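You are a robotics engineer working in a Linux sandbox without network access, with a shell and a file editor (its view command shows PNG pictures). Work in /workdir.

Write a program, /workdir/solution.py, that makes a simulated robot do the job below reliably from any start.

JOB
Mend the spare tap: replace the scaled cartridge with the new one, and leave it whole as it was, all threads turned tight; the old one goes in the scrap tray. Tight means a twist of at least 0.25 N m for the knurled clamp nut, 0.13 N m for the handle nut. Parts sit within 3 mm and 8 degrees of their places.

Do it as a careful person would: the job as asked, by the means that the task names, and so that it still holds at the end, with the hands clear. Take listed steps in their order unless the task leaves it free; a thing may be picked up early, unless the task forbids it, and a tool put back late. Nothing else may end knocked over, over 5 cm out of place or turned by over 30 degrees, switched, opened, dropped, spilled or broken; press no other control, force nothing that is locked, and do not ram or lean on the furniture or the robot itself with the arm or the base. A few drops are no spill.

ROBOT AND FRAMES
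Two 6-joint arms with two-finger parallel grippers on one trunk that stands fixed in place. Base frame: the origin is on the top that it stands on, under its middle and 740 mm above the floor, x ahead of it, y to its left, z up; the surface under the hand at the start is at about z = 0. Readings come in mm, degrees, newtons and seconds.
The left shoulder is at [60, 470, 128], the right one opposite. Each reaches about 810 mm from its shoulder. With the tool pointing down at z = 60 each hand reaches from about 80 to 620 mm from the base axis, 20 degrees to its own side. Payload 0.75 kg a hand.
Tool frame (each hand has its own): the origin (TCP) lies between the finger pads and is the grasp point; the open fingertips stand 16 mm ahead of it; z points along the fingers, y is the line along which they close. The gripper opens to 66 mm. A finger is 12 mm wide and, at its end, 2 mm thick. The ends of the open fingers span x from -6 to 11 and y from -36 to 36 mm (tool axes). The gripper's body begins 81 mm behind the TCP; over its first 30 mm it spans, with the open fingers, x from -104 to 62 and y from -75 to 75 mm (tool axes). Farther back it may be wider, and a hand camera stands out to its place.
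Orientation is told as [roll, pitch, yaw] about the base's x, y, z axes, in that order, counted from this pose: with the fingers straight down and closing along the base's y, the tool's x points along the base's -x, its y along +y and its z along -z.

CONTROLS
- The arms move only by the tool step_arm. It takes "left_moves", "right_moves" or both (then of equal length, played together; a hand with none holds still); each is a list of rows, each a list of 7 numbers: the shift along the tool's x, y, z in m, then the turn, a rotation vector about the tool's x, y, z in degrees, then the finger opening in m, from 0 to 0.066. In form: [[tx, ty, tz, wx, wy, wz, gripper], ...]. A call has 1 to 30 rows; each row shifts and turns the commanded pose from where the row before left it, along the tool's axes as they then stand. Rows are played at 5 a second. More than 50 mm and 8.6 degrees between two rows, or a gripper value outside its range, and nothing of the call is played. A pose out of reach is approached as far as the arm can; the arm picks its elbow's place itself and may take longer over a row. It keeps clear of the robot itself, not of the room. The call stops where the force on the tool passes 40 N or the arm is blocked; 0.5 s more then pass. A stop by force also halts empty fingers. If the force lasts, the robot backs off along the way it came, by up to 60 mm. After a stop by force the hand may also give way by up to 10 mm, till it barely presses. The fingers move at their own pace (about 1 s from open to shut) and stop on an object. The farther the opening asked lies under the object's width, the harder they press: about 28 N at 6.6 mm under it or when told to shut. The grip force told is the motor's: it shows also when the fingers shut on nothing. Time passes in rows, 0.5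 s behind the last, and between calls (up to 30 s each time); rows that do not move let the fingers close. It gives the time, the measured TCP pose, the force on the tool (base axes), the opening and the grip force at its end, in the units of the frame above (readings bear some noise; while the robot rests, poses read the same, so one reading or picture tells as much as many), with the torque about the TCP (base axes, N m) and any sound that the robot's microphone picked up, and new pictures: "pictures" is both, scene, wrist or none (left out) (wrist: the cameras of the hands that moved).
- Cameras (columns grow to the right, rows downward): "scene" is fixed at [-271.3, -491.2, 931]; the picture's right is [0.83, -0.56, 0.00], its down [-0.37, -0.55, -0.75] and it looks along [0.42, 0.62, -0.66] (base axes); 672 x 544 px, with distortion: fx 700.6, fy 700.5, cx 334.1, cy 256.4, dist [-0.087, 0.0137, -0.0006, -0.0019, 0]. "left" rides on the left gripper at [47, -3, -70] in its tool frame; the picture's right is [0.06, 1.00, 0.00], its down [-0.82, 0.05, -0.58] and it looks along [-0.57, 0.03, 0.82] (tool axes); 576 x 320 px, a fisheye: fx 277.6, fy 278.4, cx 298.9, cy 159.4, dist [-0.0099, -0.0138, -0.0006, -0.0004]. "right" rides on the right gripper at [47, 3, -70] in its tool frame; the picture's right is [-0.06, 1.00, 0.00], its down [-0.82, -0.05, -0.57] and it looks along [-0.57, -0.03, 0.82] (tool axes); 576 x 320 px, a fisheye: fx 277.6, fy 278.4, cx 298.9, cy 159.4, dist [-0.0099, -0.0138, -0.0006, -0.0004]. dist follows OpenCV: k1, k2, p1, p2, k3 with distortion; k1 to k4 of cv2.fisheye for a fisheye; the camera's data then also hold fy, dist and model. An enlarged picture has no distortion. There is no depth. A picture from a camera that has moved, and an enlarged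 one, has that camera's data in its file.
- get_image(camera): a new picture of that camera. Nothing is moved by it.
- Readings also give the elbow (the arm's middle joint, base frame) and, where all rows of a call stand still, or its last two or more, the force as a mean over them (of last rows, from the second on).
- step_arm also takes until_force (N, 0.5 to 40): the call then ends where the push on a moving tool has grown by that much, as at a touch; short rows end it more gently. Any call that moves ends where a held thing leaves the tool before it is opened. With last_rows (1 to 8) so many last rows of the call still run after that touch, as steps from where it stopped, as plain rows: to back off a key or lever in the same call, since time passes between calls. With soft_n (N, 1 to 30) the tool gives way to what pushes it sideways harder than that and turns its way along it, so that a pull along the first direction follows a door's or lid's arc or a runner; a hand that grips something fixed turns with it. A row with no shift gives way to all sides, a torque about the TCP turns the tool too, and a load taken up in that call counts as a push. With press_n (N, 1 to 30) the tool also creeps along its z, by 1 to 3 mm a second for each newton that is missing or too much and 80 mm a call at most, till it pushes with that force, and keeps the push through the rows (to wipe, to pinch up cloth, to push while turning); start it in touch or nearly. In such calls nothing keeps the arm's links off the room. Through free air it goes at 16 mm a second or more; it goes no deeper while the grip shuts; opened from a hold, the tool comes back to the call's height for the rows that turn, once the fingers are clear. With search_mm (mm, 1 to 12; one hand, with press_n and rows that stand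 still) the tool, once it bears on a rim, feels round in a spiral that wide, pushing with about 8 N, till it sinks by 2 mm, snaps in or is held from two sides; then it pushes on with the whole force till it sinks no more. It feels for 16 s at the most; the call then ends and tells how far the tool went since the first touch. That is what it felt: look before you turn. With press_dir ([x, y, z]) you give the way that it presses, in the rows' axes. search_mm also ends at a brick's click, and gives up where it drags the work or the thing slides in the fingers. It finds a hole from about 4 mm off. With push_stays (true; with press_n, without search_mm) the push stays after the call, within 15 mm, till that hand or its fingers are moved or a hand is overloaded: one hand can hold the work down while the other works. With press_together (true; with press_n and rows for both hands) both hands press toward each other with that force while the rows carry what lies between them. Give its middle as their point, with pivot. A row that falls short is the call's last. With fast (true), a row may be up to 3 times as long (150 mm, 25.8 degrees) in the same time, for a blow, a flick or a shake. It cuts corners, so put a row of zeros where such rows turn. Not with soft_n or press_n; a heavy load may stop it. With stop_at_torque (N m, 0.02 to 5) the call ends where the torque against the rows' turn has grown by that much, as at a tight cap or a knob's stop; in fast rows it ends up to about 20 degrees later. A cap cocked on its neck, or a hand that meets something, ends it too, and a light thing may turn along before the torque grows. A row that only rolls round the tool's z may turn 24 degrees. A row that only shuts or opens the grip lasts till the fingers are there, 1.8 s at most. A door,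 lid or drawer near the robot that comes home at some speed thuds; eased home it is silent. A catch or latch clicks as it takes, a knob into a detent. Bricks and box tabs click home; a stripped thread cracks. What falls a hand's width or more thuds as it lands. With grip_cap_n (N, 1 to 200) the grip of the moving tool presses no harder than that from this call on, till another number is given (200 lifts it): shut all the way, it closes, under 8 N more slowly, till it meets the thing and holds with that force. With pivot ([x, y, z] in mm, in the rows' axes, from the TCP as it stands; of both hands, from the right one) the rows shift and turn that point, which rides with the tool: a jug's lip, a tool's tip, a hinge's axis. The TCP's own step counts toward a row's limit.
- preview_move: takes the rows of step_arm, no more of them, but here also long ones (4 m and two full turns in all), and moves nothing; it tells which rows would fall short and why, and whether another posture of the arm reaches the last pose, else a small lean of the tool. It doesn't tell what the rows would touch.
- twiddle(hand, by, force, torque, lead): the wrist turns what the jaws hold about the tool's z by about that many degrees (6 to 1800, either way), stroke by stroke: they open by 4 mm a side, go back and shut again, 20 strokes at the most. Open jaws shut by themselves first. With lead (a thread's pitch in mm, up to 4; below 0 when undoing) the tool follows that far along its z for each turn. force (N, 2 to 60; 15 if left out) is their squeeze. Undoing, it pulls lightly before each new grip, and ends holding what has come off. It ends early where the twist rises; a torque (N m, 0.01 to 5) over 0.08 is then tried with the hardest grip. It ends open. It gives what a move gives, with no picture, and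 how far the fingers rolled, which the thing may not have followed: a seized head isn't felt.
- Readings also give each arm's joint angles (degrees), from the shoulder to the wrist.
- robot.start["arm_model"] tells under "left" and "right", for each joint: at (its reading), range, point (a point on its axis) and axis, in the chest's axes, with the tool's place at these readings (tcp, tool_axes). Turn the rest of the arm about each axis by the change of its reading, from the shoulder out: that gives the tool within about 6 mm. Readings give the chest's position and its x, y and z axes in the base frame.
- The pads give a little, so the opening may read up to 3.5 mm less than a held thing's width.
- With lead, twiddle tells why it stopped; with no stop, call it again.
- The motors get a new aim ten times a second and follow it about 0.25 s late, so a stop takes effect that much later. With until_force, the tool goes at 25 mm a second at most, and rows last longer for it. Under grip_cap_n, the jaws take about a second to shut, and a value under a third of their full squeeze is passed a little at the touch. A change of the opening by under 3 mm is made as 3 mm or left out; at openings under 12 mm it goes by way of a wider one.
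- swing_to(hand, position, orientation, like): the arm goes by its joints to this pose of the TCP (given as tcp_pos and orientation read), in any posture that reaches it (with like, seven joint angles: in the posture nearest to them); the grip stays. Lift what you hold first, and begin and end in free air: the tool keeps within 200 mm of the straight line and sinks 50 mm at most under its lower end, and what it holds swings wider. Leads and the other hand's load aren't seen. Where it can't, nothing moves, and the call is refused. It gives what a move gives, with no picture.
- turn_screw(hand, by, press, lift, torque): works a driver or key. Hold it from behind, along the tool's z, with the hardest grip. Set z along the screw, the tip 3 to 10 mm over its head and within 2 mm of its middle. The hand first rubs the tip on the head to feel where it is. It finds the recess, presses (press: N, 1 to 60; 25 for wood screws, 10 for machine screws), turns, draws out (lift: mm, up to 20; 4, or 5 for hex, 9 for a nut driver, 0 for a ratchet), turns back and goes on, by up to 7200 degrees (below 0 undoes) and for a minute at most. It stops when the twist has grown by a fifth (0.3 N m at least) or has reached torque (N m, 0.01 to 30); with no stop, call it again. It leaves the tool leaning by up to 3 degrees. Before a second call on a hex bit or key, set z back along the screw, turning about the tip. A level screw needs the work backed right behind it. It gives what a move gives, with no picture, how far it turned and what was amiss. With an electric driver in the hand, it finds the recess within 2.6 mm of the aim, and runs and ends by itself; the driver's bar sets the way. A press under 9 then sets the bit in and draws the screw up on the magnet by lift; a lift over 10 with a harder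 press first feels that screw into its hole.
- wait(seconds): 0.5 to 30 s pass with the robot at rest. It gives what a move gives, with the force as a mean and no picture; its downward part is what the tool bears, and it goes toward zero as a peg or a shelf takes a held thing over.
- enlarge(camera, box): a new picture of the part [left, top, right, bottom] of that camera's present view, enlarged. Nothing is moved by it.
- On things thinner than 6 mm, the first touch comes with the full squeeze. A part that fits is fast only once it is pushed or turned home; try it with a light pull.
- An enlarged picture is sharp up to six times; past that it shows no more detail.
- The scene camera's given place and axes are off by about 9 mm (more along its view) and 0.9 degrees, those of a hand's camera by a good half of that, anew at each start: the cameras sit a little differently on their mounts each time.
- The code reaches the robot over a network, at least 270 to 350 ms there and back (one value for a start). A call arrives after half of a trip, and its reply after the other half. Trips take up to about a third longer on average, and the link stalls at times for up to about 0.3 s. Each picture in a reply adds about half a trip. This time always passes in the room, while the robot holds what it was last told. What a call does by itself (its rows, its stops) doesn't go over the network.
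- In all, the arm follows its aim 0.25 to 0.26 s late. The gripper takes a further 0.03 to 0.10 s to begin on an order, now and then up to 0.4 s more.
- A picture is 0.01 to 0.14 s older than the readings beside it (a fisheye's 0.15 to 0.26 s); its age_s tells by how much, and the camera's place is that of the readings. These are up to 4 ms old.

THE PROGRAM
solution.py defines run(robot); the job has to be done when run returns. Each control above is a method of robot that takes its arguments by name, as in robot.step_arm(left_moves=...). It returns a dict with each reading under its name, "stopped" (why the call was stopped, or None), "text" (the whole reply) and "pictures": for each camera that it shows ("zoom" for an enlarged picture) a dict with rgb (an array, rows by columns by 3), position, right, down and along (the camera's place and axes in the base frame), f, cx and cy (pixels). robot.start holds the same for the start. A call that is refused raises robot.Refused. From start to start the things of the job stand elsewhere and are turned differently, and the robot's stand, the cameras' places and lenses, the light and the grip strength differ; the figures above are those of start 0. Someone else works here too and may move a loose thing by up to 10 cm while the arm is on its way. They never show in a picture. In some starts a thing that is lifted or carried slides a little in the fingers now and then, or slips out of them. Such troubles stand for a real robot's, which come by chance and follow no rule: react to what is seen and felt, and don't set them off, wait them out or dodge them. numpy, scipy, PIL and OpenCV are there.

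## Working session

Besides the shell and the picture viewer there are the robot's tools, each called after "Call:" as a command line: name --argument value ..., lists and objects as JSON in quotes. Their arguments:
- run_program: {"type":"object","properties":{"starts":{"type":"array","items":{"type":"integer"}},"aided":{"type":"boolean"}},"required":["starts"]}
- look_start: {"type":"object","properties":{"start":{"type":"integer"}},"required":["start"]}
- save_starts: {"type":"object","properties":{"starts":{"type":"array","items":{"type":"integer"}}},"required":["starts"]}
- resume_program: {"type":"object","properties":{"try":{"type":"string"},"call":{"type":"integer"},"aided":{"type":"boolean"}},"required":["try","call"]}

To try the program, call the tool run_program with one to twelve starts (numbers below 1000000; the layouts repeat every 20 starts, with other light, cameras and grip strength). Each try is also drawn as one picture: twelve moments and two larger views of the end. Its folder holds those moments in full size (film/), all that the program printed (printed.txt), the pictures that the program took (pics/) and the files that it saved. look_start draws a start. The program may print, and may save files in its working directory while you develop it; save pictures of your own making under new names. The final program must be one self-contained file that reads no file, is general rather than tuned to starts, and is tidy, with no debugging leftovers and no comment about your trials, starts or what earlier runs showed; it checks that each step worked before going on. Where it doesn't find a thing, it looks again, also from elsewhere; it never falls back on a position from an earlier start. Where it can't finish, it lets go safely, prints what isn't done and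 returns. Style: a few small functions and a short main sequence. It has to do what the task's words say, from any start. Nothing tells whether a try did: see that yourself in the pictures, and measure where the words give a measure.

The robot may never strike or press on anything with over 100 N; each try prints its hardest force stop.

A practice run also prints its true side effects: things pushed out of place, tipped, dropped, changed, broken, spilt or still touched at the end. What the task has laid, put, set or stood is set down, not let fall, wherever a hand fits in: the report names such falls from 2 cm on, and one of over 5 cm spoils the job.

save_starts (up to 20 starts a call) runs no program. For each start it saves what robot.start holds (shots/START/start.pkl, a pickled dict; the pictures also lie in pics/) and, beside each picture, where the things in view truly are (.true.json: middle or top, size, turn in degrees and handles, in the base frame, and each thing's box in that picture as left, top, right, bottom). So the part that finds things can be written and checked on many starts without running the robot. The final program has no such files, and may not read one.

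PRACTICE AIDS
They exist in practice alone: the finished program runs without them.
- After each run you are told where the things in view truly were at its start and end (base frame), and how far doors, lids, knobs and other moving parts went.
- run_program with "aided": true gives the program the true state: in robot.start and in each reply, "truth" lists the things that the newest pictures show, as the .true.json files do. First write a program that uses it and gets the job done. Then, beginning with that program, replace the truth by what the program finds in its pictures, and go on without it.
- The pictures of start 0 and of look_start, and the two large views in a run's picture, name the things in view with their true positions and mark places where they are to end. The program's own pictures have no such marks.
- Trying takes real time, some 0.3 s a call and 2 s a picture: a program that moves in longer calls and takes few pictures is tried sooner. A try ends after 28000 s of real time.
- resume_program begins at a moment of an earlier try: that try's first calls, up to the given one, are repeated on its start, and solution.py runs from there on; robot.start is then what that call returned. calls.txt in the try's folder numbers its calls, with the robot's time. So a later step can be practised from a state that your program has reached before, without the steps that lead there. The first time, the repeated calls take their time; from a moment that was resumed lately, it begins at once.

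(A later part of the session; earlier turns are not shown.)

```bash
cd /workdir && cat dev/c5_parts.py dev/c6_tap.py dev/c6a_room.py
```

```text
# ---------------------------------------------------------------- the parts of the tap

class Part(Shape):
    """A part, with its origin under its foot.

    seat and mouth: how high the foot is on the tap when home, and when it first meets its guide.
    tips and yaw: how far above the foot, and from which side, the fingertips take it to fit it.
    spot: where it waits (x, y and its yaw, in the tap's frame).
    thread: its pitch, its length and the twist that makes it tight.
    tilts: the turns about x and y with which it can rest on the table, upright first.
    lever: the corners of a box round what sticks out from it.
    pose is where it was last known to be, and held its pose in the tool's frame while it is in the fingers.
    """

    def __init__(self, name, shape, seat, mouth, tips, spot, yaw=90, thread=None, tilts=((0, 0), (0, 90), (0, 180)), lever=None):
        super().__init__(*shape)
        self.name, self.seat, self.mouth, self.tips, self.spot, self.thread = name, seat, mouth, tips, spot, thread
        self.width = 2 * max(radius for radius, foot, top in self.barrels if foot < tips < top)
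        self.grasp = hanging(0, 0, tips + TIPS, yaw)
        self.boxes = [((-self.radius, -self.radius, 0), (self.radius, self.radius, self.height))] + ([lever] if lever else [])
        self.points = np.concatenate([self.round(np.array([0, 0, 900])), circle(self.radius, 0), *map(polyline, self.key)])[:, 0]
        self.middle = frame(*(self.points.min(axis=0) + self.points.max(axis=0)) / 2)
        turned = [frame(rx=rx) @ frame(ry=ry) @ inv(self.middle) for rx, ry in tilts]
        self.rests = [raised(pose, -apply(pose, self.points)[:, 2].min()) for pose in turned]
        self.pose = self.held = None
        self.lost = False

    def leaning(self, yaw, pitch):
        """A grasp with the fingers leaning from the part's axis toward the bearing yaw."""
        return hanging(0, 0, self.tips + 3, yaw, pitch) @ frame(x=-3 * abs(np.sin(np.radians(pitch))), z=3 - TIPS)


def bar(half_width, near, far, z):
    return [(-half_width, near, z), (-half_width, far, z), (half_width, far, z), (half_width, near, z)]


def square(half_width, near, far, z):
    return bar(half_width, near, far, z) + [(-half_width, near, z)]


LUG = [bar(3.4, 15, 19, 31.1)] + [[(x, 19, 21), (x, 19, 31.1)] for x in (-3.4, 3.4)]
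STEM = [square(4.2, -4.2, 4.2, 68.7)] + [[(x, y, 49.4), (x, y, 68.7)] for x in (-4.2, 4.2) for y in (-4.2, 4.2)]
CARTRIDGE = [(14.8, 1.2, 31.1), (10.4, 31.1, 47.4), (2.5, 68.7, 80.8)], [(9, 49.4), (1.4, 82)], LUG + STEM
HANDLE_NUT = Part("handle nut", ([(10.8, 0, 10.9), (10.55, 10.9, 15.9)], [(8.6, 18), (2.5, 0)]), 165.3, 174, 6.5, (12, 290, -90),
                  thread=(1.0, 3.2, 0.13))
HANDLE = Part("handle", ([(17, 0, 21)], [(16, 22), (2.7, 22)], [bar(7.7, 19, 82, 19)]), 143.3, 160.7, 7, (42, 252, -145),
              tilts=((-8, 0), (-6, 90), (-6, -90), (-1, 180)), lever=((-7.7, 17, 9), (7.7, 84, 21)))
DOME = Part("dome cover", ([(27.25, 0, 47.7)], [(23.75, 51.2), (11.8, 51.2), (25, 0)]), 92, 128, 26, (48, 330, -90))
RING = Part("stop ring", ([(16.9, 0, 10.3)], [(11.1, 10.3), (11.1, 0)]), 127.4, 141, 3.5, (-18, 246, -90), tilts=((0, 0), (0, 90)))
CLAMP_NUT = Part("clamp nut", ([(23.7, 0, 20.3)], [(22.7, 21.3), (11, 21.3), (20.3, 0)]), 106.2, 124, 9, (-18, 330, -90),
                 thread=(1.5, 5.1, 0.25))
OLD, NEW = (Part(name, CARTRIDGE, 92, 117, 35.5, (-130, 0, 0), yaw=-90, tilts=((0, 0), (0, 90)))
            for name in ("old cartridge", "new cartridge"))
COVERS = (HANDLE_NUT, HANDLE, DOME, RING, CLAMP_NUT)
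PARTS = (*COVERS, OLD, NEW)
WHOLE_TAP = Shape([(27.25, 92, 139.7), (17, 143.3, 164.3), (10.8, 165.3, 181.2)], [(23.75, 143.2), (16, 165.3), (8.6, 183.3)],
                  [bar(7.7, 19, 82, 162.3)])
TAP_ON_SLAB = Shape(WHOLE_TAP.barrels, WHOLE_TAP.rims, WHOLE_TAP.key + [square(70, -80, 120, SLAB_TOP)])


# ---------------------------------------------------------------- finding the tap

FINGER = ([(12.42, 11.46, -5), (8.29, 1.94, 16)], [(8.29, -0.11, 16), (-1.65, -0.11, 16), (-12.56, 2.96, -15)])


def overlooking(place, height, yaw):
    """The tool pose from which the hand camera has a free view of a place on the table."""
    return hanging(*place - direction(yaw) * (0.33 * height - 22), height, yaw)


def look_down(arm, place):
    arm.travel(arm.within_reach(overlooking(place, 270, arm.outward(frame(*place)))), 270)
    return arm.look()


def fit_mount(arm):
    """Corrects the camera's mount by the outline of the open fingers; tells whether that worked."""
    view = arm.zoom([175, 55, 435, 315])
    view.pose = arm.mount
    finger = np.concatenate([polyline(chain) for chain in FINGER]) + [0, arm.width / 2, 0]
    fingers, share = fit_outline([view], lambda _: np.concatenate([finger, finger * [1, -1, 1]]), np.eye(4), np.eye(4),
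                                 [10, 10, 10, 0, 0, 0], [4, 4, 4, 0.3, 0.3, 0.6])
    if share > 0.6:
        arm.mount = inv(fingers) @ arm.mount
    return share > 0.6


def find_slab(arm):
    for place in ((280, 220), (280, 400), (280, 40), (430, 220), (130, 150)):
        middle = Slab(place).middle(look_down(arm, np.array(place, float)))
        if middle is not None:
            return Slab(middle).middle(look_down(arm, middle))


def circle_round(arm, middle):
    """Views of a place from many sides, heights and leans."""
    for yaw, height, pitch in ((0, 290, 0), (50, 245, -12), (100, 285, 8), (75, 240, 0), (20, 240, 10),
                               (-20, 250, -15), (-60, 290, -5), (-100, 245, 0), (-130, 270, -12)):
        back = 40 + np.tan(np.radians(pitch)) * (height - 60)
        arm.move(arm.within_reach(hanging(*middle - direction(yaw) * back, height, yaw, pitch)), rest=2)
        yield arm.look()


class Tap:
    """The tap's pose: the origin on the table under its axis, y along the spout. Its slab keeps it up to date.

    survey holds views of the table round it as it was at first, and tray the place of the scrap tray.
    """

    def __init__(self, arm):
        self.arm, self.drift, self.survey, self.tray = arm, np.eye(4), [], None
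        middle = find_slab(arm)
        if middle is None:
            raise Trouble("the tap was not found")
        if not fit_mount(arm):
            raise Trouble("the fingers were not seen")
        self.slab, views = Slab(middle), list(circle_round(arm, middle))
        self.slab.calibrate(arm, views)
        guess = frame(*middle)
        self.on_slab, _ = TAP_ON_SLAB.fit(views, guess, guess @ frame(z=140), [70, 70, 0, 0, 0, 180], [5, 5, 1, 0.1, 0.1, 5])
        views = [self.close_up(yaw) for yaw in (-90, 0, 90)]
        self.on_slab, share = WHOLE_TAP.fit(views, self.on_slab, self.on_slab @ frame(z=140), [2, 2, 0, 0, 0, 0],
                                            [3, 3, 1, 0.02, 0.02, 0.05])
        if share < 0.35:
            raise Trouble("the tap was not recognised")

    @property
    def pose(self):
        return self.drift @ self.on_slab

    def bears(self, part):
        """Tells whether a part is known to be on the tap's axis."""
        return part.held is None and part.pose is not None and norm(part.pose[:2, 3] - self.pose[:2, 3]) < 25

    def close_up(self, yaw):
        self.arm.move(self.pose @ hanging(0, 0, 225, yaw), rest=2)
        self.sight()
        view = self.arm.zoom_on(apply(self.pose, np.concatenate([circle(28, 110), circle(30, 183)])))
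        view.pose = inv(self.drift) @ view.pose
        return view

    def sight(self):
        """Takes the tap's pose anew from where the hand is."""
        view = self.arm.look()
        camera = self.slab.locate(view.lens, inv(self.drift) @ view.pose)
        if camera is None:
            raise Trouble("the tap's slab is not where it was")
        self.drift = view.pose @ inv(camera)
        return self.pose


# ---------------------------------------------------------------- room for the hand

FIXTURES = (((-900, -900, -90), (900, 900, 0)), ((-70, -80, 0), (70, 120, SLAB_TOP)),      # table, slab
            ((-25, -25, 0), (25, 25, 117)), ((-11, 0, 0), (11, 161, 105)),                  # body, spout
            ((-900, 412, 0), (900, 900, 900)))                                              # side wall
MAST, TRAY = ((-55, -55, 0), (55, 55, 200)), ((-60, -60, 0), (60, 60, 22))
SPARE_SPOTS = ((-130, 0), (-130, -70), (-130, -140), (-60, -150), (0, -150), (60, -160), (-130, -220), (-60, -240), (20, -250))
SLACK = 14.0


def hand_points(width):
    """Points on the fingers, shut on this width and open round it, and on the gripper's body, camera and wrist."""
    fingers = [(3 + x * (5 + 0.3 * back), side * (width / 2 + out), TIPS - back) for back in (0, 7, 15, 25, 40, 65)
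               for x in (-1, 1) for side in (-1, 1) for out in (0, SLACK / 2 + 2 + 0.45 * back)]
    blocks = np.mgrid[-104:62:9j, -75:75:8j, -130:-81:2j], np.mgrid[30:65:2j, -20:20:3j, -80:-55:2j], np.mgrid[-40:40:3j, -40:40:3j, -260:-170:3j]
    return np.concatenate([fingers] + [block.reshape(3, -1).T for block in blocks])


def obstacles(tap, but):
    """Boxes (a pose and two corners) round all that is known to stand near, but for one part; the table comes first."""
    boxes = [(tap.pose, box) for box in FIXTURES] + [(np.eye(4), MAST)] + [(tap.tray, TRAY)]
    boxes += [(part.pose, box) for part in PARTS if part is not but for box in part.boxes]
    return [(pose, box) for pose, box in boxes if pose is not None]


def gaps(points, boxes):
    """How far each point is from the nearest box."""
    def gap(local, low, high):
        return norm(local - local.clip(low, high), axis=1)
    return np.min([gap(apply(inv(pose), points), *box) for pose, box in boxes], axis=0)


def room(tap, part, pose, grasp):
    """The hand's room at a grasp of a part with this pose, from 0 to 2.5; under 1 is too little."""
    tool, points = pose @ grasp, hand_points(part.width)
    if tool[2, 2] > -0.55:
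        return 0.0
    boxes = obstacles(tap, part) + [(pose, box) for box in part.boxes[1:]]
    x, _, z = apply(inv(tap.pose) @ tool, points).T
    toward_leaflet = (x - 0.58 * z).max() - 100
    return min(2.5, 2.5 - toward_leaflet / 55, (gaps(apply(tool, points), boxes) / (2.3 - 0.08 * points[:, 2])).min())


def usable(arm, tap, part, ways):
    """Those of these pairs (a pose of the part, a grasp) that the hand can take, the roomiest and most upright first."""
    scored = [(room(tap, part, pose, grasp), pose, grasp) for pose, grasp in ways]
    for space, pose, grasp in sorted(scored, key=lambda way: round(lean(way[1] @ way[2]) / 60 - way[0], 1)):
        if space >= 1 and all(arm.reaches(tool) for tool in (pose @ grasp, pose @ grasp @ frame(z=-50), raised(pose, 40) @ grasp)):
            yield pose, grasp


def free_places(tap, part, rest):
    """For its own spot and each spare one, the poses in which a part can rest there without touching anything."""
    for x, y, *yaw in (part.spot, *SPARE_SPOTS):
        poses = [tap.pose @ frame(x, y, rz=turn) @ rest for turn in sum(yaw) + np.arange(0, 360, 15)]
        yield [pose for pose in poses if gaps(apply(pose, part.points), obstacles(tap, part)[1:]).min() > 20]
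```

```bash
cd /workdir && cat dev/c7_hand.py dev/c8_table.py
```

```text
# ---------------------------------------------------------------- handling a part

CARRY = 225.0
PINCH = frame(z=TIPS - 3)
STROKE = 320.0


def picture_of(arm, part, pose):
    return arm.zoom_on(apply(pose, part.points), margin=22)


def holds(arm, part):
    return arm.opening == 0 and abs(arm.width + 1 - part.width) < 2.5


def check_hold(arm, part):
    if not holds(arm, part):
        raise Trouble(f"the {part.name} is not in the fingers")


def close_on(arm, part, pose, grasp):
    """Takes a part that has this pose, with the tool at grasp in the part's frame."""
    arm.settle(pose @ grasp, PINCH)
    part.held = inv(grasp)
    arm.grip(0)
    check_hold(arm, part)


def inspect(arm, part):
    """Measures how the part lies in the fingers; tells whether it has slid."""
    check_hold(arm, part)
    guess = arm.pose @ part.held
    pose, share = part.fit([picture_of(arm, part, guess)], guess, arm.pose @ PINCH, [6, 0, 12, 0, 9, 10], [3, 0.3, 3, 0.5, 5, 5])
    if share < 0.35:
        raise Trouble(f"the {part.name} was not recognised in the fingers")
    part.held = inv(arm.pose) @ pose
    return norm(difference(pose, guess) / [0.6, 0.6, 1.5, 2, 2, 4]) > 1


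def loosen(arm):
    """Pulls lightly at what the fingers hold; tells whether it came along."""
    arm.anchor()
    start = arm.planned
    for height in np.arange(1.3, 16, 1.3):
        arm.glide(raised(start, height))
        if arm.force[2] < -14:
            break
        if arm.pose[2, 3] > start[2, 3] + 3:
            return True
    arm.glide(start)
    return False


def sink(arm, point, z, push=10.0):
    """Lowers a point of the tool in short steps till something bears the push or snaps; gives its height above z."""
    while True:
        gap = (arm.pose @ point)[2, 3] - z
        lag = arm.pose[2, 3] - arm.planned[2, 3]
        if arm.force[2] > push or lag > 22 or gap < -4 or "snap" in arm.reply["text"]:
            return gap
        arm.glide(raised(arm.planned, -2.0 if gap > 3 else -1.2))


def release(arm, part):
    if part.held is not None:
        part.pose, part.held = arm.pose @ part.held, None
    arm.grip(part.width + SLACK)


def let_go(arm, part):
    """Takes the load off a part that stands, and opens the fingers."""
    arm.glide(raised(arm.planned, np.clip((arm.force[2] - 5) / 6, 0, 5)))
    release(arm, part)


def withdraw(arm, height):
    arm.move(arm.within_reach(raised(arm.pose, height)), 10)
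    arm.grip(OPEN)


def set_down(arm, part, pose):
    """Rests the held part on the table or in the tray."""
    arm.travel(raised(pose, 30) @ inv(part.held), CARRY)
    inspect(arm, part)
    arm.settle(raised(pose, 8) @ inv(part.held), part.held, within=1.5)
    if sink(arm, part.held, pose[2, 3]) > 2:
        inspect(arm, part)
    if (arm.pose @ part.held)[2, 3] > pose[2, 3] + 4:
        raise Trouble(f"the {part.name} could not be set down")
    let_go(arm, part)
    withdraw(arm, apply(pose, part.points)[:, 2].max() - (arm.pose @ PINCH)[2, 3] + 14)


def place_for(arm, tap, part, grasp, rest):
    """A pose on a free spot in which a part can be rested from this grasp, or None."""
    for poses in free_places(tap, part, rest):
        for pose, _ in usable(arm, tap, part, [(pose, grasp) for pose in poses]):
            return pose


def park(arm, tap, part):
    """Sets the held part down on its own spot, or on another if that is taken or out of reach."""
    grasp = inv(part.held)
    own = tap.pose @ frame(*part.spot[:2], rz=part.spot[2] + heading(part.grasp) - heading(grasp))
    free = gaps(apply(own, part.points), obstacles(tap, part)[1:]).min() > 12 and any(usable(arm, tap, part, [(own, grasp)]))
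    places = [own] if free else (place_for(arm, tap, part, grasp, rest) for rest in part.rests)
    pose = next((place for place in places if place is not None), None)
    if pose is None:
        raise Trouble(f"there is no free spot for the {part.name}")
    set_down(arm, part, pose)


# ---------------------------------------------------------------- work on the tap

def seen_on_tap(arm, tap, part):
    """The pose of a part on the tap's axis, seated or not, or None if it isn't there."""
    arm.travel(tap.pose @ hanging(0, 0, 215, 90), CARRY)
    play = (part.mouth - part.seat) / 2
    guess = tap.sight() @ frame(z=part.seat + play)
    pose, share = part.fit([picture_of(arm, part, guess)], guess, guess, [1, 1, play + 3, 0, 0, 0], [1, 1, 4, 1, 1, 3])
    return pose if share > 0.45 else None


def above_seat(tap, part):
    return (inv(tap.pose) @ part.pose)[2, 3] - part.seat


def take_off(arm, tap, part, grasp):
    """Takes a part off the tap, unscrewing it if it is a nut."""
    height = part.seat + above_seat(tap, part)
    arm.travel(tap.pose @ hanging(0, 0, min(height + part.tips + 60, CARRY), heading(grasp)), CARRY)
    if part.thread:
        unscrew(arm, tap, part)
    else:
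        pose = tap.sight() @ frame(z=height)
        if lean(grasp) > 5:
            arm.move(arm.within_reach(raised(pose, 45) @ grasp))
        close_on(arm, part, pose, grasp)
        if not loosen(arm):
            raise Trouble(f"the {part.name} does not come off")
    arm.move(raised(arm.pose, min(30, CARRY - arm.pose[2, 3])), 6)
    arm.move(arm.within_reach(raised(arm.pose, CARRY - arm.pose[2, 3])), 6)
    check_hold(arm, part)


def begin_stroke(arm, tap, nut, height, turn):
    """Takes a nut that is so high above its seat, with the wrist free to turn it by a stroke, anticlockwise if turn is 1."""
    yaw = arm.outward(tap.pose) - turn * STROKE / 2
    arm.roll(-turn * STROKE / 2 - arm.joints[5] - arm.offsets[5])
    close_on(arm, nut, tap.sight() @ frame(z=nut.seat + height, rz=yaw - heading(tap.pose @ nut.grasp)), nut.grasp)


def unscrew(arm, tap, nut):
    pitch, length, _ = nut.thread
    rise, start = pitch * STROKE / 360, above_seat(tap, nut)
    for height in start + rise * np.arange(9):
        begin_stroke(arm, tap, nut, min(height, max(start, length)), 1)
        arm.roll(STROKE, rise)
        if height + rise > length and loosen(arm):
            return
        release(arm, nut)
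    raise Trouble(f"the {nut.name} does not come off")


def align(arm, tap, part, z, within):
    """Holds the part over the tap's axis with its foot at z, anew if it has slid in the fingers meanwhile."""
    for _ in range(3):
        arm.settle(tap.sight() @ frame(z=z) @ inv(part.held), part.held, within, pace=6)
        if not inspect(arm, part):
            return


def put_on(arm, tap, part):
    """Lowers the held part into its place on the tap; a nut comes to rest on its thread."""
    over = 126 if part is NEW else 180
    arm.travel(tap.pose @ frame(z=over + 8) @ inv(part.held), CARRY)
    inspect(arm, part)
    if part.mouth + 10 < over:
        align(arm, tap, part, over, 0.8)
    align(arm, tap, part, part.mouth + 2, 0.4)
    rest = tap.pose[2, 3] + part.seat + (part.thread[1] if part.thread else 0)
    for radius in (1, 1.5, 2, 2.5, 3, 3):
        sink(arm, part.held, rest)
        inspect(arm, part)
        if (arm.pose @ part.held)[2, 3] < rest + 2.5:
            return let_go(arm, part)
        arm.stir(radius)
    raise Trouble(f"the {part.name} does not go on")


def press_home(arm, tap, part):
    """Presses on a part's top with the fingertips till it snaps in."""
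    top, tips = part.seat + part.height, frame(x=3.3, z=TIPS)
    arm.grip(34)
    arm.settle(tap.sight() @ hanging(0, 0, top + 5, 90) @ inv(tips), tips, 0.8)
    sink(arm, tips, tap.pose[2, 3] + top, 30)


def screw_on(arm, tap, nut):
    """Runs a nut down its thread, in ever shorter steps as the twist grows, till it is well past tight."""
    pitch, length, tight = nut.thread
    turned = twist = firm = 0
    for end in STROKE * np.arange(1, 7):
        begin_stroke(arm, tap, nut, max(0, length - pitch * turned / 360), -1)
        arm.glide(raised(arm.planned, -1.0))
        while turned < end and firm < 8 and twist < 1.5 * tight + 0.08:
            step = min(end - turned, STROKE if end < 1000 else np.interp(twist, [0.08, 0.2], [15, 2]))
            arm.roll(-step, -pitch * step / 360)
            turned, twist = turned + step, arm.moment[2]
            firm += twist > tight + 0.06
        release(arm, nut)
        if firm == 8 or twist >= 1.5 * tight + 0.08:
            return
    raise Trouble(f"the {nut.name} does not come tight")


# ---------------------------------------------------------------- finding things on the table

RED, BLUE = 2, 221
TRAY_FLOOR, TRAY_RIM = 4.0, 22.0
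LOOKOUTS = ((-50, -20, 330, -90, 12), (-50, -20, 330, -90, 32), (-80, 40, 280, -90, 0), (-20, -100, 280, -130, 10),
            (-110, -60, 300, -50, 15), (-90, 0, 280, 0, -10), (-70, 100, 280, 90, 0), (-20, 290, 280, 0, 0),
            (70, 150, 280, -90, 0), (50, 0, 280, -90, 0))


def look_round(arm, tap):
    for lookout in LOOKOUTS:
        arm.travel(arm.within_reach(tap.pose @ hanging(*lookout)), CARRY)
        yield arm.look()


def coloured(view, hue):
    colours = cv2.cvtColor(cv2.GaussianBlur(view.rgb, (0, 0), 0.7), cv2.COLOR_RGB2HSV_FULL).astype(float)
    return ((abs(wrap(colours[..., 0] * 360 / 256 - hue)) < 12) & (colours[..., 1] > 90) & (colours[..., 2] > 25)).astype(np.uint8)


def changed(view, before):
    """Where a view differs from an earlier one that was taken from nearly the same pose."""
    pixels = np.indices(view.rgb.shape[1::-1]).T
    shifted = sample(tones(before), before.project(view.on_level(pixels.reshape(-1, 2), 15)).reshape(pixels.shape))
    near = np.ones((3, 3))
    gap = np.min([np.maximum(tones(view) - cv2.dilate(then, near), cv2.erode(then, near) - tones(view)).max(axis=2)
                  for then in (shifted, tones(before))], axis=0)
    return (cv2.blur((gap > 0.1).astype(np.float32), (7, 7)) > 0.3).astype(np.uint8)


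def patches(view, mask, z):
    """The hulls, on the level z, of the patches of a mask."""
    mask = cv2.morphologyEx(mask, cv2.MORPH_CLOSE, np.ones((5, 5)))
    lines = [line[:, 0] for line in cv2.findContours(mask, cv2.RETR_EXTERNAL, cv2.CHAIN_APPROX_NONE)[0] if len(line) > 8]
    return [cv2.convexHull(view.on_level(line, z)[:, :2].astype(np.float32))[:, 0] for line in lines]


def small_things(view, mask):
    """The places of a mask's patches that are near and about as large as a part."""
    places = [frame(*(hull.min(axis=0) + hull.max(axis=0)) / 2) for hull in patches(view, mask, 18) if 120 < cv2.contourArea(hull) < 9000]
    sights = [apply(inv(view.pose), place[:3, 3]) for place in places]
    return [place for place, sight in zip(places, sights) if norm(sight) < 600 and norm(sight[:2]) < sight[2]]


def tray_place(view):
    """The place in the scrap tray that lies farthest from its rim, or None."""
    for rim in patches(view, coloured(view, RED), TRAY_RIM):
        if 5000 < cv2.contourArea(rim) < 17000:
            places = rim.mean(axis=0) + np.mgrid[-40:41:2, -40:41:2].reshape(2, -1).T
            depth = np.array([cv2.pointPolygonTest(rim, tuple(place), True) for place in places])
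            if depth.max() > 34:
                return frame(*places[depth > depth.max() - 2].mean(axis=0), TRAY_FLOOR)


def find_tray(arm, tap):
    for view in look_round(arm, tap):
        tap.tray = tray_place(view)
        if tap.tray is not None:
            return
    raise Trouble("the scrap tray was not found")


def survey(arm, tap):
    """Looks at the table all round the tap, and notes the parts, the tray and the new cartridge."""
    for part in (*COVERS, OLD):
        part.pose = tap.pose @ frame(z=part.seat)
    for view in look_round(arm, tap):
        tap.survey.append(view)
        if tap.tray is None:
            tap.tray = tray_place(view)
        if NEW.pose is None:
            fits = [NEW.fit([picture_of(arm, NEW, place)], place, place, [20, 20, 0, 0, 0, 180], [5, 5, 1, 0.1, 0.1, 5])
                    for place in small_things(view, coloured(view, BLUE))]
            NEW.pose = max([(None, 0.45), *fits], key=lambda fit: fit[1])[0]


def views_of(arm, tap, place):
    """Wide and enlarged views of a place from two sides, on which the tap does not hide it."""
    toward = bearing(tap.pose[:2, 3] - place[:2, 3])
    tools = [overlooking(place[:2, 3], CARRY, toward + turn) for turn in (60, -60, 0, 120, -120, 180)]
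    for tool in [tool for tool in tools if room(tap, DOME, tool, np.eye(4)) >= 1 and arm.reaches(tool)][:2]:
        arm.travel(tool, CARRY)
        yield arm.look(), arm.zoom_on(apply(place, circle(65, 15)), margin=0)


def recognise(tap, part, place, wide, close):
    """The resting pose near a place that fits these views of a part best, and its share on edges."""
    x, y, _ = apply(inv(tap.pose), place[:3, 3])
    levels = [0] * bool(abs(x) > 55 or abs(y - 20) > 85) + [SLAB_TOP] * bool(abs(x) < 85 and abs(y - 20) < 115)
    outline, fits = part.whole if part is HANDLE else part.round, []
    for level, rest in itertools.product(levels, part.rests):
        turns = part is HANDLE or lean(rest) > 45
        for yaw in range(0, 360 if turns else 1, 45):
            about = raised(place, level + 12)
            pose, _ = fit_outline(wide, outline, raised(place, level) @ frame(rz=yaw) @ rest, about,
                                  [24, 24, 0, 0, 0, 22 * turns], [3, 3, 0.1, 0.1, 0.1, 5 * turns + 0.01], count=2)
            about = frame(*(pose @ part.middle)[:3, 3])
            fits.append(fit_outline(close, outline, pose, about, [2, 2, 0, 0, 0, 0], [3, 3, 1.5, 2, 2, 5 * turns + 0.01], count=1))
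    return max(fits, key=lambda fit: fit[1])


def suspects(arm, tap, part):
    """Places where a lost part may lie, as the table has changed there since the survey; the likeliest come first."""
    last = (tap.pose if part.pose is None else part.pose)[:2, 3]
    known = [(other.pose @ other.middle)[:2, 3] for other in PARTS if other is not part and other.pose is not None] + [tap.pose[:2, 3]]
    for before in sorted(tap.survey, key=lambda view: norm(view.on_level([(288, 70)], 0)[0, :2] - last)):
        arm.travel(arm.pose_at(before.joints), CARRY)
        view = arm.look()
        places = small_things(view, changed(view, before) | coloured(view, BLUE) * (part is NEW))
        for place in sorted(places, key=lambda place: norm(place[:2, 3] - last)):
            if norm(place[:2, 3] - last) < 450 and norm(known - place[:2, 3], axis=1).min() > 25:
                known.append(place[:2, 3])
                yield place


def search(arm, tap, part):
    """Finds a part that has fallen or been moved: on the tap, or anywhere round it."""
    pose = seen_on_tap(arm, tap, part) if tap.bears(part) else None
    for place in suspects(arm, tap, part) if pose is None else ():
        views = list(views_of(arm, tap, place))
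        pose, share = recognise(tap, part, place, *zip(*views)) if views else (None, 0)
        if share > 0.5:
            break
    else:
        if pose is None or not tap.bears(part):
            raise Trouble(f"the {part.name} was not found")
    part.pose, part.lost = pose, False
```

```bash
cd /workdir && cat dev/v032/c8_swap.py dev/v032/c9_job.py; cat dev/e10.py dev/e11.py dev/dbg.py; cat tmp/t1.py
```

```text
# ---------------------------------------------------------------- things on the table

RED, BLUE = 2, 221
TRAY_FLOOR, TRAY_RIM = 4.0, 22.0
LOOKOUTS = ((-50, -20, 330, -90, 12), (-50, -20, 330, -90, 32), (-80, 40, 280, -90, 0),
            (-20, -100, 280, -130, 10), (-110, -60, 300, -50, 15))


def look_round(arm, tap, lookouts):
    for lookout in lookouts:
        arm.travel(arm.within_reach(tap.pose @ hanging(*lookout)), CARRY)
        yield arm.look()


def coloured(view, hue):
    colours = cv2.cvtColor(cv2.GaussianBlur(view.rgb, (0, 0), 0.7), cv2.COLOR_RGB2HSV_FULL).astype(float)
    return ((abs(wrap(colours[..., 0] * 360 / 256 - hue)) < 12) & (colours[..., 1] > 90) & (colours[..., 2] > 25)).astype(np.uint8)


def patches(view, hue, z):
    """The hulls, on the level z, of what has this hue in a view."""
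    mask = cv2.morphologyEx(coloured(view, hue), cv2.MORPH_CLOSE, np.ones((5, 5)))
    lines = [line[:, 0] for line in cv2.findContours(mask, cv2.RETR_EXTERNAL, cv2.CHAIN_APPROX_NONE)[0] if len(line) > 8]
    return [cv2.convexHull(view.on_level(line, z)[:, :2].astype(np.float32))[:, 0] for line in lines]


def tray_middle(view):
    """The place in the scrap tray that lies farthest from its rim, or None."""
    for rim in patches(view, RED, TRAY_RIM):
        if 5000 < cv2.contourArea(rim) < 17000:
            places = rim.mean(axis=0) + np.mgrid[-40:41:2, -40:41:2].reshape(2, -1).T
            room = np.array([cv2.pointPolygonTest(rim, tuple(place), True) for place in places])
            if room.max() > 34:
                return places[room > room.max() - 2].mean(axis=0)


def leaning(part, yaw, pitch):
    """A grasp with the fingers leaning toward the bearing yaw."""
    return hanging(0, 0, part.tips + 3, yaw, pitch) @ frame(x=-2, z=-TIPS)


def find_tray(arm, tap):
    for view in look_round(arm, tap, LOOKOUTS):
        middle = tray_middle(view)
        if middle is not None:
            return frame(*middle, TRAY_FLOOR)
    raise Trouble("the scrap tray was not found")


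def scrap(arm, tap, part):
    """Takes the old cartridge out and stands it in the scrap tray."""
    def standing(place):
        return place @ frame(rz=arm.outward(place) - heading(inv(part.held)))
    tray = find_tray(arm, tap)
    pitch = np.clip((norm(tray[:2, 3] - arm.shoulder) - 520) / 3.5, 20, 45)
    if part.on_tap:
        take_off(arm, tap, part, leaning(part, -60, pitch))
    check_hold(arm, part)
    short = frame(*-(3.5 * pitch - 10) * direction(arm.outward(tray)), 100)
    arm.travel(arm.within_reach(short @ standing(tray) @ inv(part.held)), CARRY)
    middle = tray_middle(arm.look())
    if middle is None:
        raise Trouble("the scrap tray is not where it was")
    set_down(arm, part, standing(frame(*middle, TRAY_FLOOR)))


def sightings(arm, tap, part):
    """Poses at which a part seems to stand: where it was left, then whatever looks like it."""
    if part.pose is not None:
        yield part.pose
    for view in look_round(arm, tap, LOOKOUTS):
        found = []
        for hull in patches(view, BLUE, 18):
            guess = frame(*hull.mean(axis=0))
            sight = apply(inv(view.pose), guess[:3, 3])
            if cv2.contourArea(hull) < 4000 and norm(sight) < 600 and norm(sight[:2]) < sight[2]:
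                found.append(part.fit([picture_of(arm, part, guess)], guess, guess, [20, 20, 0, 0, 0, 180], [5, 5, 1, 0.1, 0.1, 5]))
        yield from (pose for pose, share in sorted(found, key=lambda fit: -fit[1]) if share > 0.4)


def grasp_at(arm, part, pose):
    """The tool pose for taking a part: upright, or leaning if it stands near the robot's mast or far off."""
    if norm(pose[:2, 3]) < 190:
        return frame(*pose[:3, 3]) @ leaning(part, bearing(-pose[:2, 3]), 35)
    grasps = [pose @ frame(rz=turn) @ part.grasp for turn in (0, 15, -15)]
    grasps += [frame(*pose[:3, 3]) @ leaning(part, arm.outward(pose), pitch) for pitch in (20, 30, 40, 50)]
    return next((grasp for grasp in grasps if arm.reaches(raised(grasp, 50)) and arm.reaches(grasp)), None)


def hover(arm, part, pose, grasp, turn):
    """Holds the open hand short of a grasp and measures the part, which may be turned by so much; gives its pose or None."""
    arm.travel(grasp @ frame(z=-50), CARRY)
    tilt = 4.0 if part is HANDLE else 0.0
    pose, share = part.fit([picture_of(arm, part, pose)], pose, pose @ frame(z=part.tips),
                           [6, 6, 0, 2 * tilt, 0, turn], [3, 3, 1, 0.2 + tilt, 0.2, 5])
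    return pose if share > 0.45 else None


def lug_side(view, pose):
    """The quarter turn at which a cartridge's lug shows blue beside its body, or None."""
    blue = coloured(view, BLUE).astype(np.float32)
    body = view.project(apply(pose, np.r_[circle(16, 0), circle(16, 31.1)][:, 0]))
    cv2.fillConvexPoly(blue, cv2.convexHull(body.astype(np.int32)), 0)
    lug = np.mgrid[-2:3:2, 17:19, 23:32:2].reshape(3, 1, -1).T
    shares = {turn: sample(blue, view.project(apply(pose @ frame(rz=turn), lug))).mean() for turn in (0, 90, 180, 270)}
    return max(shares, key=shares.get) if max(shares.values()) > 0.3 else None


def find_lug(arm, pose):
    """Looks at the new cartridge from several sides till its lug shows; gives its pose or None."""
    for turn in (90, 0, -90, 180, 45, -45):
        side = pose @ frame(rz=turn) @ NEW.grasp @ frame(z=-50)
        if arm.reaches(side):
            arm.move(side, rest=2)
            quarter = lug_side(picture_of(arm, NEW, pose), pose)
            if quarter is not None:
                pose = pose @ frame(rz=quarter)
                return hover(arm, NEW, pose, grasp_at(arm, NEW, pose), 10)


def locate(arm, tap, part):
    """Brings the open hand over a part that stands on the table; gives the part's pose."""
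    for pose in sightings(arm, tap, part):
        grasp = grasp_at(arm, part, pose)
        pose = None if grasp is None else hover(arm, part, pose, grasp, 45 if part is NEW else 15)
        if pose is not None and part is NEW and lean(grasp) < 15:
            pose = find_lug(arm, pose)
        if pose is not None:
            return pose
    raise Trouble(f"the {part.name} was not found")


def pick_up(arm, tap, part):
    """Takes a part from the table with the hand upright, by way of its spot if it has to be fetched."""
    for _ in range(3):
        pose = locate(arm, tap, part)
        grasp = grasp_at(arm, part, pose)
        arm.move(grasp @ frame(z=-50))
        close_on(arm, part, pose, grasp)
        arm.move(raised(grasp, 30), 8)
        check_hold(arm, part)
        if lean(grasp) < 15:
            return
        park(arm, tap, part)
    raise Trouble(f"the {part.name} could not be taken")


# ---------------------------------------------------------------- the job

COVERS = (HANDLE_NUT, HANDLE, DOME, RING, CLAMP_NUT)


def remove(arm, tap, part):
    """Takes a part off the tap and stands it on its spot."""
    if part.on_tap:
        take_off(arm, tap, part, part.grasp)
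    elif not holds(arm, part):
        pick_up(arm, tap, part)
    park(arm, tap, part)


def refit(arm, tap, part):
    """Puts a part on the tap, makes it fast and checks that it is home."""
    if not part.on_tap:
        if not holds(arm, part):
            pick_up(arm, tap, part)
        put_on(arm, tap, part)
    if part.thread:
        screw_on(arm, tap, part)
    if part is DOME:
        press_home(arm, tap, part)
    withdraw(arm, 215 - arm.pose[2, 3])
    height_on_tap(arm, tap, part)


def recover(arm, tap, part):
    """Raises the hand after a mishap, with the part if that is held and comes along; else looks for it on the tap."""
    kept = holds(arm, part) and loosen(arm)
    if not kept:
        arm.grip(part.width + 14)
    arm.move(arm.within_reach(raised(arm.pose, max(0, CARRY - arm.pose[2, 3]))), 8)
    if not kept:
        arm.grip(OPEN)
    part.on_tap = not kept and height_on_tap(arm, tap, part) is not None


def attempt(step, arm, tap, part):
    for tries_left in (2, 1, 0):
        try:
            return step(arm, tap, part)
        except (Trouble, arm.robot.Refused) as trouble:
            if not tries_left:
                raise
            print(f"Trying again: {trouble}.")
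            recover(arm, tap, part)


def steps():
    NEW.on_tap = False
    return [(remove, part) for part in COVERS] + [(scrap, OLD)] + [(refit, part) for part in (NEW, *COVERS[::-1])]
def traces():
    for n in ('fit_mount','find_slab','close_on','inspect','loosen','sink','set_down','take_off','find_tray','tray_middle','locate','pick_up','put_on','height_on_tap','lug_side','screw_on','press_home'): trace(globals(),n,n not in('close_on','sink','set_down','take_off','lug_side'))
    trace(Tap,'sight'); trace(Arm,'stir')
    r=Arm.roll
    def roll(a,angle,*x,**k):
        ok=r(a,angle,*x,**k); print('    roll %.1f'%angle,'Mz %.2f'%a.moment[2],'F',a.force,'w',a.width,'g',a.reply['left_grip_force'],'j7 %.1f'%a.joints[5]); return ok
    Arm.roll=roll
    rec=recover
    def recover2(a,tap,part):
        G['tr']=G.get('tr',0)+1
        traceback.print_exc(file=sys.stdout); state(a,'TROUBLE'); tell(a,'cartridge','nut','ring','dome','handle','tray','tap'); keep_state(a,tap,'trouble%d'%G['tr'])
        rec(a,tap,part)
    globals()['recover']=recover2
def main(robot):
    a=Arm(robot); traces(); tap=None
    try:
        tap=Tap(a); print('offsets',a.offsets,'slab',tap.slab.height,len(tap.slab.patches)); keep_state(a,tap,'cal')
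        for step,part in steps():
            attempt(step,a,tap,part); keep_state(a,tap,step.__name__+' '+part.name)
        print('DONE')
    except (Trouble,robot.Refused):
        traceback.print_exc(file=sys.stdout)
        state(a,'FAILED'); tell(a,'cartridge','nut','ring','dome','handle','tray','tap'); a.look()
        if tap: keep_state(a,tap,'failed')
def run(robot): dev_run(robot,main)
def tpose(a,tap,name):
    for _ in range(2):
        for t in (a.robot.get_image(camera='scene').get('truth',[])+a.robot.get_image(camera='left').get('truth',[])):
            G['truth'][t['name']]=t
    return G['truth'][name]
NAMES={'handle nut':'handle nut','handle':'tap handle','dome cover':'dome cover','stop ring':'stop ring','clamp nut':'knurled clamp nut','old cartridge':'scaled cartridge','new cartridge':'new cartridge'}
def main(robot):
    a=Arm(robot); tap=Tap(a); survey(a,tap); KEEP['survey']=tap.survey; KEEP['T0']=tap.pose
    t0=np.array(tpose(a,tap,'handle nut')['centre']); print('tap',t0,'NEW',NEW.pose is not None,'tray',tap.tray is not None); keep_state(a,tap,'cal')
    rng=np.random.default_rng(int(abs(robot.start['left_tcp_pos'][0]*10+robot.start['left_tcp_pos'][2]*1000)))
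    for part in (*COVERS,OLD):
        take_off(a,tap,part,part.grasp); inspect(a,part)
        x,y=[(rng.uniform(-45,45),rng.uniform(40,140)),(rng.uniform(-30,40),rng.uniform(130,300)),(rng.uniform(-90,60),rng.uniform(-110,-40))][rng.integers(3)]
        a.move(a.within_reach(tap.pose@hanging(x,y,CARRY,rng.uniform(-90,90),rng.choice([0,0,20]))),rest=2)
        release(a,part); a.grip(OPEN); a.robot.wait(seconds=6); print('drop',part.name,'at',round(x),round(y))
        K=KEEP[part.name]=[]
        for before in tap.survey:
            a.travel(a.pose_at(before.joints),CARRY); K.append(a.look())
        t=tpose(a,tap,NAMES[part.name]); rel=np.array(t['centre'])-[t0[0],t0[1],0]; print('   lies',rel,'tilt',t['tilt'],'yaw',t['yaw'])
        place=frame(*apply(tap.pose,[rel[0],rel[1],0])[:2]+rng.uniform(-8,8,2))
        V=list(views_of(a,tap,place)); KEEP[part.name+' wide']=[v[0] for v in V]; KEEP[part.name+' close']=[v[1] for v in V]
        KEEP[part.name+' info']=dict(truth=t,rel=rel,place=place,T=tap.pose,last=part.pose)
        part.pose=frame(*apply(tap.pose,rel))@inv(part.middle)
        print('   absent',seen_on_tap(a,tap,part) is None); keep_state(a,tap,'dropped '+part.name)
    print('DONE')
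def run(robot): dev_run(robot,main)
import pickle, sys, traceback, time, functools
np.set_printoptions(precision=2, suppress=True, linewidth=170)
KEEP={}; SHOTS=[]; G={}
class Spy:
    def __init__(s,robot): s.r=robot; s.start=robot.start; s.Refused=robot.Refused; s.n=0; s.log=[]; s.t=0
    def __getattr__(s,name):
        f=getattr(s.r,name)
        def g(**k):
            r=f(**k); s.n+=1; s.t=r.get('t',s.t)
            s.log.append((name,k,{a:b for a,b in r.items() if a not in('pictures','text')}))
            if r.get('truth'): G.setdefault('truth',{}).update({t['name']:t for t in r['truth']})
            extra=[l for l in r['text'].split('\n') if l and not l.startswith(('t:','left_','right_','chest','pictures')) and 'joints allow' not in l and 'of its own' not in l and l!='taken' and 'so far' not in l]
            if extra: print('  #',s.n,name,extra)
            return r
        return g
def state(a,tag,ref=None):
    p=a.pose if ref is None else inv(ref)@a.pose
    print(tag,'n',a.robot.n,'p',p[:3,3],'tilt',numbers(frame(rz=-heading(p))@p@DOWN)[3:5],'yaw %.1f'%heading(p),'F',a.force,'M',a.moment,'w',a.width,'dz %.2f'%(a.pose[2,3]-a.planned[2,3]))
def tell(a,*names):
    for t in a.robot.get_image(camera='scene').get('truth',[]):
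        if any(n in t['name'] for n in names): print('   truth',{k:v for k,v in t.items() if k not in('box','size')})
def short(v):
    if isinstance(v,np.ndarray) and v.shape==(4,4): return str(numbers(v))
    if isinstance(v,tuple): return '('+', '.join(short(x) for x in v)+')'
    if isinstance(v,(float,np.floating)): return '%.2f'%v
    if isinstance(v,Shape): return getattr(v,'name','tap')
    if isinstance(v,(View,Arm,Tap,Slab,list,dict)) or callable(v) or type(v).__name__=='Job': return '.'
    return str(v)
def trace(owner,name,args=True):
    f=owner[name] if isinstance(owner,dict) else getattr(owner,name)
    def g(*a,**k):
        G['d']=G.get('d',0)+1
        try: r=f(*a,**k)
        except Exception as e: print(' '*G['d']+name,'RAISES',repr(e),'n',G['spy'].n); raise
        finally: G['d']-=1
        print(' '*G['d']+name,*( [short(x) for x in a if short(x)!='.'] if args else []),'->',short(r),'n',G['spy'].n,'t %.0f'%G['spy'].t); sys.stdout.flush()
        return r
    if isinstance(owner,dict): owner[name]=g
    else: setattr(owner,name,g)
_fit=Shape.fit
def fit(self,views,guess,about,spans,spread):
    pose,share=_fit(self,views,guess,about,spans,spread)
    v=views[0]; im=v.rgb.copy()
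    for p in v.project(apply(pose,self.whole(apply(inv(pose),v.pose[:3,3])))[:,0]):
        if abs(p).max()<5000: cv2.circle(im,tuple(int(round(c)) for c in p),1,(0,255,0),-1)
    k=len(SHOTS); cv2.putText(im,'%d %s %.2f n%d'%(k,getattr(self,'name','tap'),share,G['spy'].n),(5,25),0,0.8,(255,255,0),2)
    cv2.imwrite('fit%03d.jpg'%k,im[...,::-1])
    SHOTS.append((getattr(self,'name','tap'),[('View',{**x.lens,'rgb':cv2.imencode('.png',x.rgb)[1]},x.pose,x.joints) for x in views],guess,about,spans,spread,pose,share))
    print(' '*G.get('d',0)+' fit',k,getattr(self,'name','tap'),'off',numbers(inv(about)@pose@inv(guess)@about),'share %.2f'%share)
    return pose,share
Shape.fit=fit
def plain(v):
    if isinstance(v,View): return ('View',v.lens,v.pose,v.joints)
    if isinstance(v,list): return [plain(x) for x in v]
    return v
def dev_run(robot,main):
    sys.stdout=open('out.txt','w'); G['truth']={}; spy=G['spy']=Spy(robot)
    try: main(spy)
    except Exception: traceback.print_exc(file=sys.stdout)
    finally:
        print('cpu',time.process_time())
        pickle.dump((robot.start,spy.log,{k:plain(v) for k,v in KEEP.items()}),open('log.pkl','wb')); pickle.dump(SHOTS,open('fits.pkl','wb')); sys.stdout.close(); sys.stdout=sys.__stdout__
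def parts(): return {k:v for k,v in globals().items() if isinstance(v,Part)}
def keep_state(a,tap,tag):
    pickle.dump(dict(arm={k:v for k,v in a.__dict__.items() if k not in('robot','reply')},slab=tap.slab.__dict__,tap=(tap.drift,tap.on_slab,plain(tap.survey),tap.tray),
        parts={k:{x:y for x,y in v.__dict__.items() if x in('pose','held','lost')} for k,v in parts().items()}),open(f'state_{tag}.pkl','wb'))
    print('STATE',tag,'call',G.get('base',0)+a.robot.n)
def restore(robot,run,tag,base=0):
    S=pickle.load(open(f'/workdir/runs/{run}/state_{tag}.pkl','rb')); G['base']=base
    a=Arm.__new__(Arm); a.__dict__.update(S['arm']); a.robot=robot; a.note(robot.wait(seconds=0.5))
    tap=Tap.__new__(Tap); tap.arm=a; tap.slab=Slab.__new__(Slab); tap.slab.__dict__.update(S['slab']); tap.drift,tap.on_slab,V,tap.tray=S['tap']; tap.survey=[View(*v[1:]) for v in V]
    for k,v in S['parts'].items(): globals()[k].__dict__.update(v)
    return a,tap
def side(a,name,p,r=48):
    L=pickle.load(open('/workdir/shots/0/start.pkl','rb'))['pictures']['scene']
    q=apply(inv(View(L).pose),np.array(p,float)+[-10,-5,0]); c=q[:2]/q[2]*L['f']+[L['cx'],L['cy']]
    KEEP.setdefault(name,[]).append(View(a.robot.enlarge(camera='scene',box=[int(c[0]-r),int(c[1]-r),int(c[0]+r),int(c[1]+r)])['pictures']['zoom']))
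exec(open('dev/off.py').read())
import time
for p in PARTS: print(p.name,p.middle[:3,3],p.width,[numbers(r).round(1).tolist() for r in p.rests][1:2],p.rests[0][:3,3])
st,log,K=load('032_start3'); a=Arm(Fake(st))
for tx,ty in((270,153),(320,203),(258,138)):
    tap=Tap.__new__(Tap); tap.drift=np.eye(4); tap.on_slab=frame(tx,ty); tap.tray=None
    for p in (*COVERS,OLD): p.pose=tap.pose@frame(z=p.seat)
    for p in COVERS:
        own=tap.pose@frame(*p.spot[:2],rz=p.spot[2]); print(p.name,'gap %.1f'%gaps(apply(own,p.points),obstacles(tap,p)[1:]).min(),'room %.2f'%room(tap,p,own,p.grasp),any(usable(a,tap,p,[(own,p.grasp)])),end=' | '); p.pose=own
    print(); print([round(room(tap,p,p.pose,p.grasp),2) for p in COVERS])
```

```bash
cd /workdir && ls runs | tail -14 && for s in 3 4 7 9 10 12 13; do grep -h "height_on_tap" runs/032_start$s/out.txt | sed 's/ *height_on_tap//; s/ n [0-9]* t [0-9]*//' | tr '\n' ';'; echo; done; grep -n "def height_on_tap" -A12 dev/v032/c7_hand.py; cat dev/ev.sh dev/mk.sh dev/off.py; grep -h "fit .* handle off" runs/032_start3/out.txt | head -12
```

```text
030_start3
031_start18
032_start1
032_start10
032_start12
032_start13
032_start14
032_start2
032_start3
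032_start4
032_start5
032_start6
032_start7
032_start9
 new cartridge -> 1.21; clamp nut -> 0.93; stop ring -> -0.10; dome cover -> 0.23; handle -> 1.25; handle nut -> 1.76;
 new cartridge -> 1.26; clamp nut -> 1.15; stop ring -> -0.14; dome cover -> 0.77; handle -> -0.93; handle nut -> 1.48;
 new cartridge -> 0.80; clamp nut -> 0.62; stop ring -> -0.55; dome cover -> 0.04; handle -> -0.52; handle nut -> 0.77;
 new cartridge -> 0.87; clamp nut -> 0.41; stop ring -> -0.74; dome cover -> -0.18; handle -> 0.95; handle nut -> 0.42;
 new cartridge -> 1.28; clamp nut -> 1.63; stop ring -> 0.51; dome cover -> 0.93; handle -> -0.37; handle nut -> 1.86;
 new cartridge -> 1.02; clamp nut -> 0.91; stop ring -> -0.04; dome cover -> 0.43; handle -> -0.40; handle nut -> 1.68;
 new cartridge -> 1.00; clamp nut -> 0.68; stop ring -> -0.23; dome cover -> -0.03; handle -> -0.97; handle nut -> 0.86;
102:def height_on_tap(arm, tap, part):
103-    """How far above its seat a part sits on the tap, or None if it isn't there."""
104-    arm.travel(tap.pose @ hanging(0, 0, 215, 90), CARRY)
105-    seat = tap.sight() @ frame(z=part.seat)
106-    pose, share = part.fit([picture_of(arm, part, seat)], seat, seat, [1, 1, 8, 0, 0, 0], [1, 1, 4, 1, 1, 3])
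107-    return pose[2, 3] - seat[2, 3] if share > 0.48 else None
108-
109-
110-def take_off(arm, tap, part, grasp):
111-    """Takes a part off the tap, unscrewing it if it is a nut."""
112-    arm.travel(tap.pose @ frame(z=min(part.seat + 45, CARRY - grasp[2, 3])) @ grasp, CARRY)
113-    if part.thread:
114-        unscrew(arm, tap, part)
#!/bin/sh
cd /workdir; for d in runs/${1}_*/; do echo "== $d $(wc -l < ${d}calls.txt) calls $(grep -cE '^DONE' ${d}out.txt) done"; grep -E "^Trying|^  # |^FAILED|^Not done|^[A-Za-z]*Error" ${d}out.txt | grep -vE "heard: (pop|snap)'\]" | sed 's/; the commanded pose is now the measured one//; s/hardest press[^,]*,[^,]*,//' | cut -c1-${2:-150} | head -${3:-8}; done
#!/bin/sh
cd /workdir; cat $(ls dev/c[0-9]*_*.py | LC_ALL=C sort) dev/dbg.py dev/$1.py > solution.py
import sys,pickle,glob,os
ns={}
src=''.join(open(f).read() for f in sorted(glob.glob('/workdir/dev/c[0-9]*_*.py')))
exec(compile(src,'core','exec'),globals())
np.set_printoptions(precision=2, suppress=True, linewidth=160)
def unplain(v):
    if isinstance(v,tuple) and len(v)==4 and isinstance(v[0],str) and v[0]=='View': return View(v[1],v[2],v[3])
    if isinstance(v,list): return [unplain(x) for x in v]
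    return v
def load(run):
    st,log,K=pickle.load(open(f'/workdir/runs/{run}/log.pkl','rb')); return st,log,{k:unplain(v) for k,v in K.items()}
def save(name,im): cv2.imwrite(f'/workdir/tmp/{name}.png',im[...,::-1] if im.ndim==3 else im)
class Fake:
    def __init__(s,st): s.start=st
def tile(ims,n=3,size=None):
    if size: ims=[cv2.resize(i,(size,int(i.shape[0]*size/i.shape[1])),interpolation=cv2.INTER_AREA) for i in ims]
    h=max(i.shape[0] for i in ims); w=max(i.shape[1] for i in ims)
    out=np.zeros((h*((len(ims)+n-1)//n),w*n,3),np.uint8)
    for k,i in enumerate(ims): out[k//n*h:k//n*h+i.shape[0],k%n*w:k%n*w+i.shape[1]]=i
    return out
def field(v):
    if not hasattr(v,'fld'):
        s=tones(v); gx,gy=cv2.Sobel(s,-1,1,0)/8,cv2.Sobel(s,-1,0,1)/8
        xx,yy,xy=(gx*gx).sum(2),(gy*gy).sum(2),(gx*gy).sum(2)
        v.fld=np.dstack([xx-yy,2*xy])/(xx+yy+0.02**2)[...,None]
    return v.fld
def circ(r,z,n=90):
    t=np.linspace(0,2*np.pi,n,endpoint=False)[:,None]+[0,0.002]
    return np.dstack([r*np.cos(t),r*np.sin(t),np.full(t.shape,float(z))])
def cscore(V,T,r,z):
    s=0
    for v in V:
        p,n,ins=across(v,apply(T,circ(r,z))); d=np.c_[n[:,0]**2-n[:,1]**2,2*n[:,0]*n[:,1]]
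        s+=np.mean((sample(field(v),p[None])[0]*d).sum(1)*ins)
    return s/len(V)
def peaks(V,T,rs,zs,n=12):
    S=np.array([[cscore(V,T,r,z) for r in rs] for z in zs]).astype(np.float32)
    m=(S==cv2.dilate(S,np.ones((7,5))))
    out=sorted([(round(float(S[i,j]),2),round(float(rs[j]),2),round(float(zs[i]),2)) for i,j in zip(*np.nonzero(m))],reverse=True)[:n]
    return out,S
def draw(v,pieces,col=(0,255,0),im=None):
    im=v.rgb.copy() if im is None else im
    for p in v.project(pieces[:,0]):
        if abs(p).max()<5000: im[max(0,int(round(p[1]))):int(round(p[1]))+1,max(0,int(round(p[0]))):int(round(p[0]))+1]=col; cv2.circle(im,tuple(int(round(c)) for c in p),1,col,-1)
    return im
def overlay(v,shape,pose,col=(0,255,0)):
    im=v.rgb.copy()
    for p in v.project(apply(pose,shape.whole(apply(inv(pose),v.pose[:3,3])))[:,0]):
        if abs(p).max()<5000: cv2.circle(im,tuple(int(round(c)) for c in p),1,col,-1)
    return im
def fits(run):
    out=[]
    for name,vs,guess,about,spans,spread,pose,share in pickle.load(open(glob.glob(f'/workdir/runs/{run}*/fits.pkl')[0],'rb')):
        out.append(dict(name=name,views=[View({**v[1],'rgb':cv2.imdecode(v[1]['rgb'],1)},v[2],v[3]) for v in vs],guess=guess,about=about,spans=spans,spread=spread,pose=pose,share=share))
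    return out
   fit 3 handle off [-1.02  0.51 -0.69 -0.16  3.46 -0.73] share 0.73
   fit 33 handle off [-1.33  1.68  1.9  -7.72 -0.06 -0.83] share 0.80
   fit 34 handle off [-0.12  0.45 -0.8  -0.41 -0.49  1.24] share 0.71
   fit 35 handle off [ 0.01  0.04  0.01 -0.32  0.05  1.38] share 0.73
   fit 36 handle off [ 0.04 -0.01 -0.04 -0.06  0.06 -0.17] share 0.76
   fit 37 handle off [-0.02  0.02  0.02 -0.04 -0.01 -0.03] share 0.76
   fit 38 handle off [-0.1  -0.02  0.02  0.14 -0.48 -0.3 ] share 0.75
  fit 39 handle off [ 0.18 -0.22  1.25 -0.23  0.27 -0.  ] share 0.56
```

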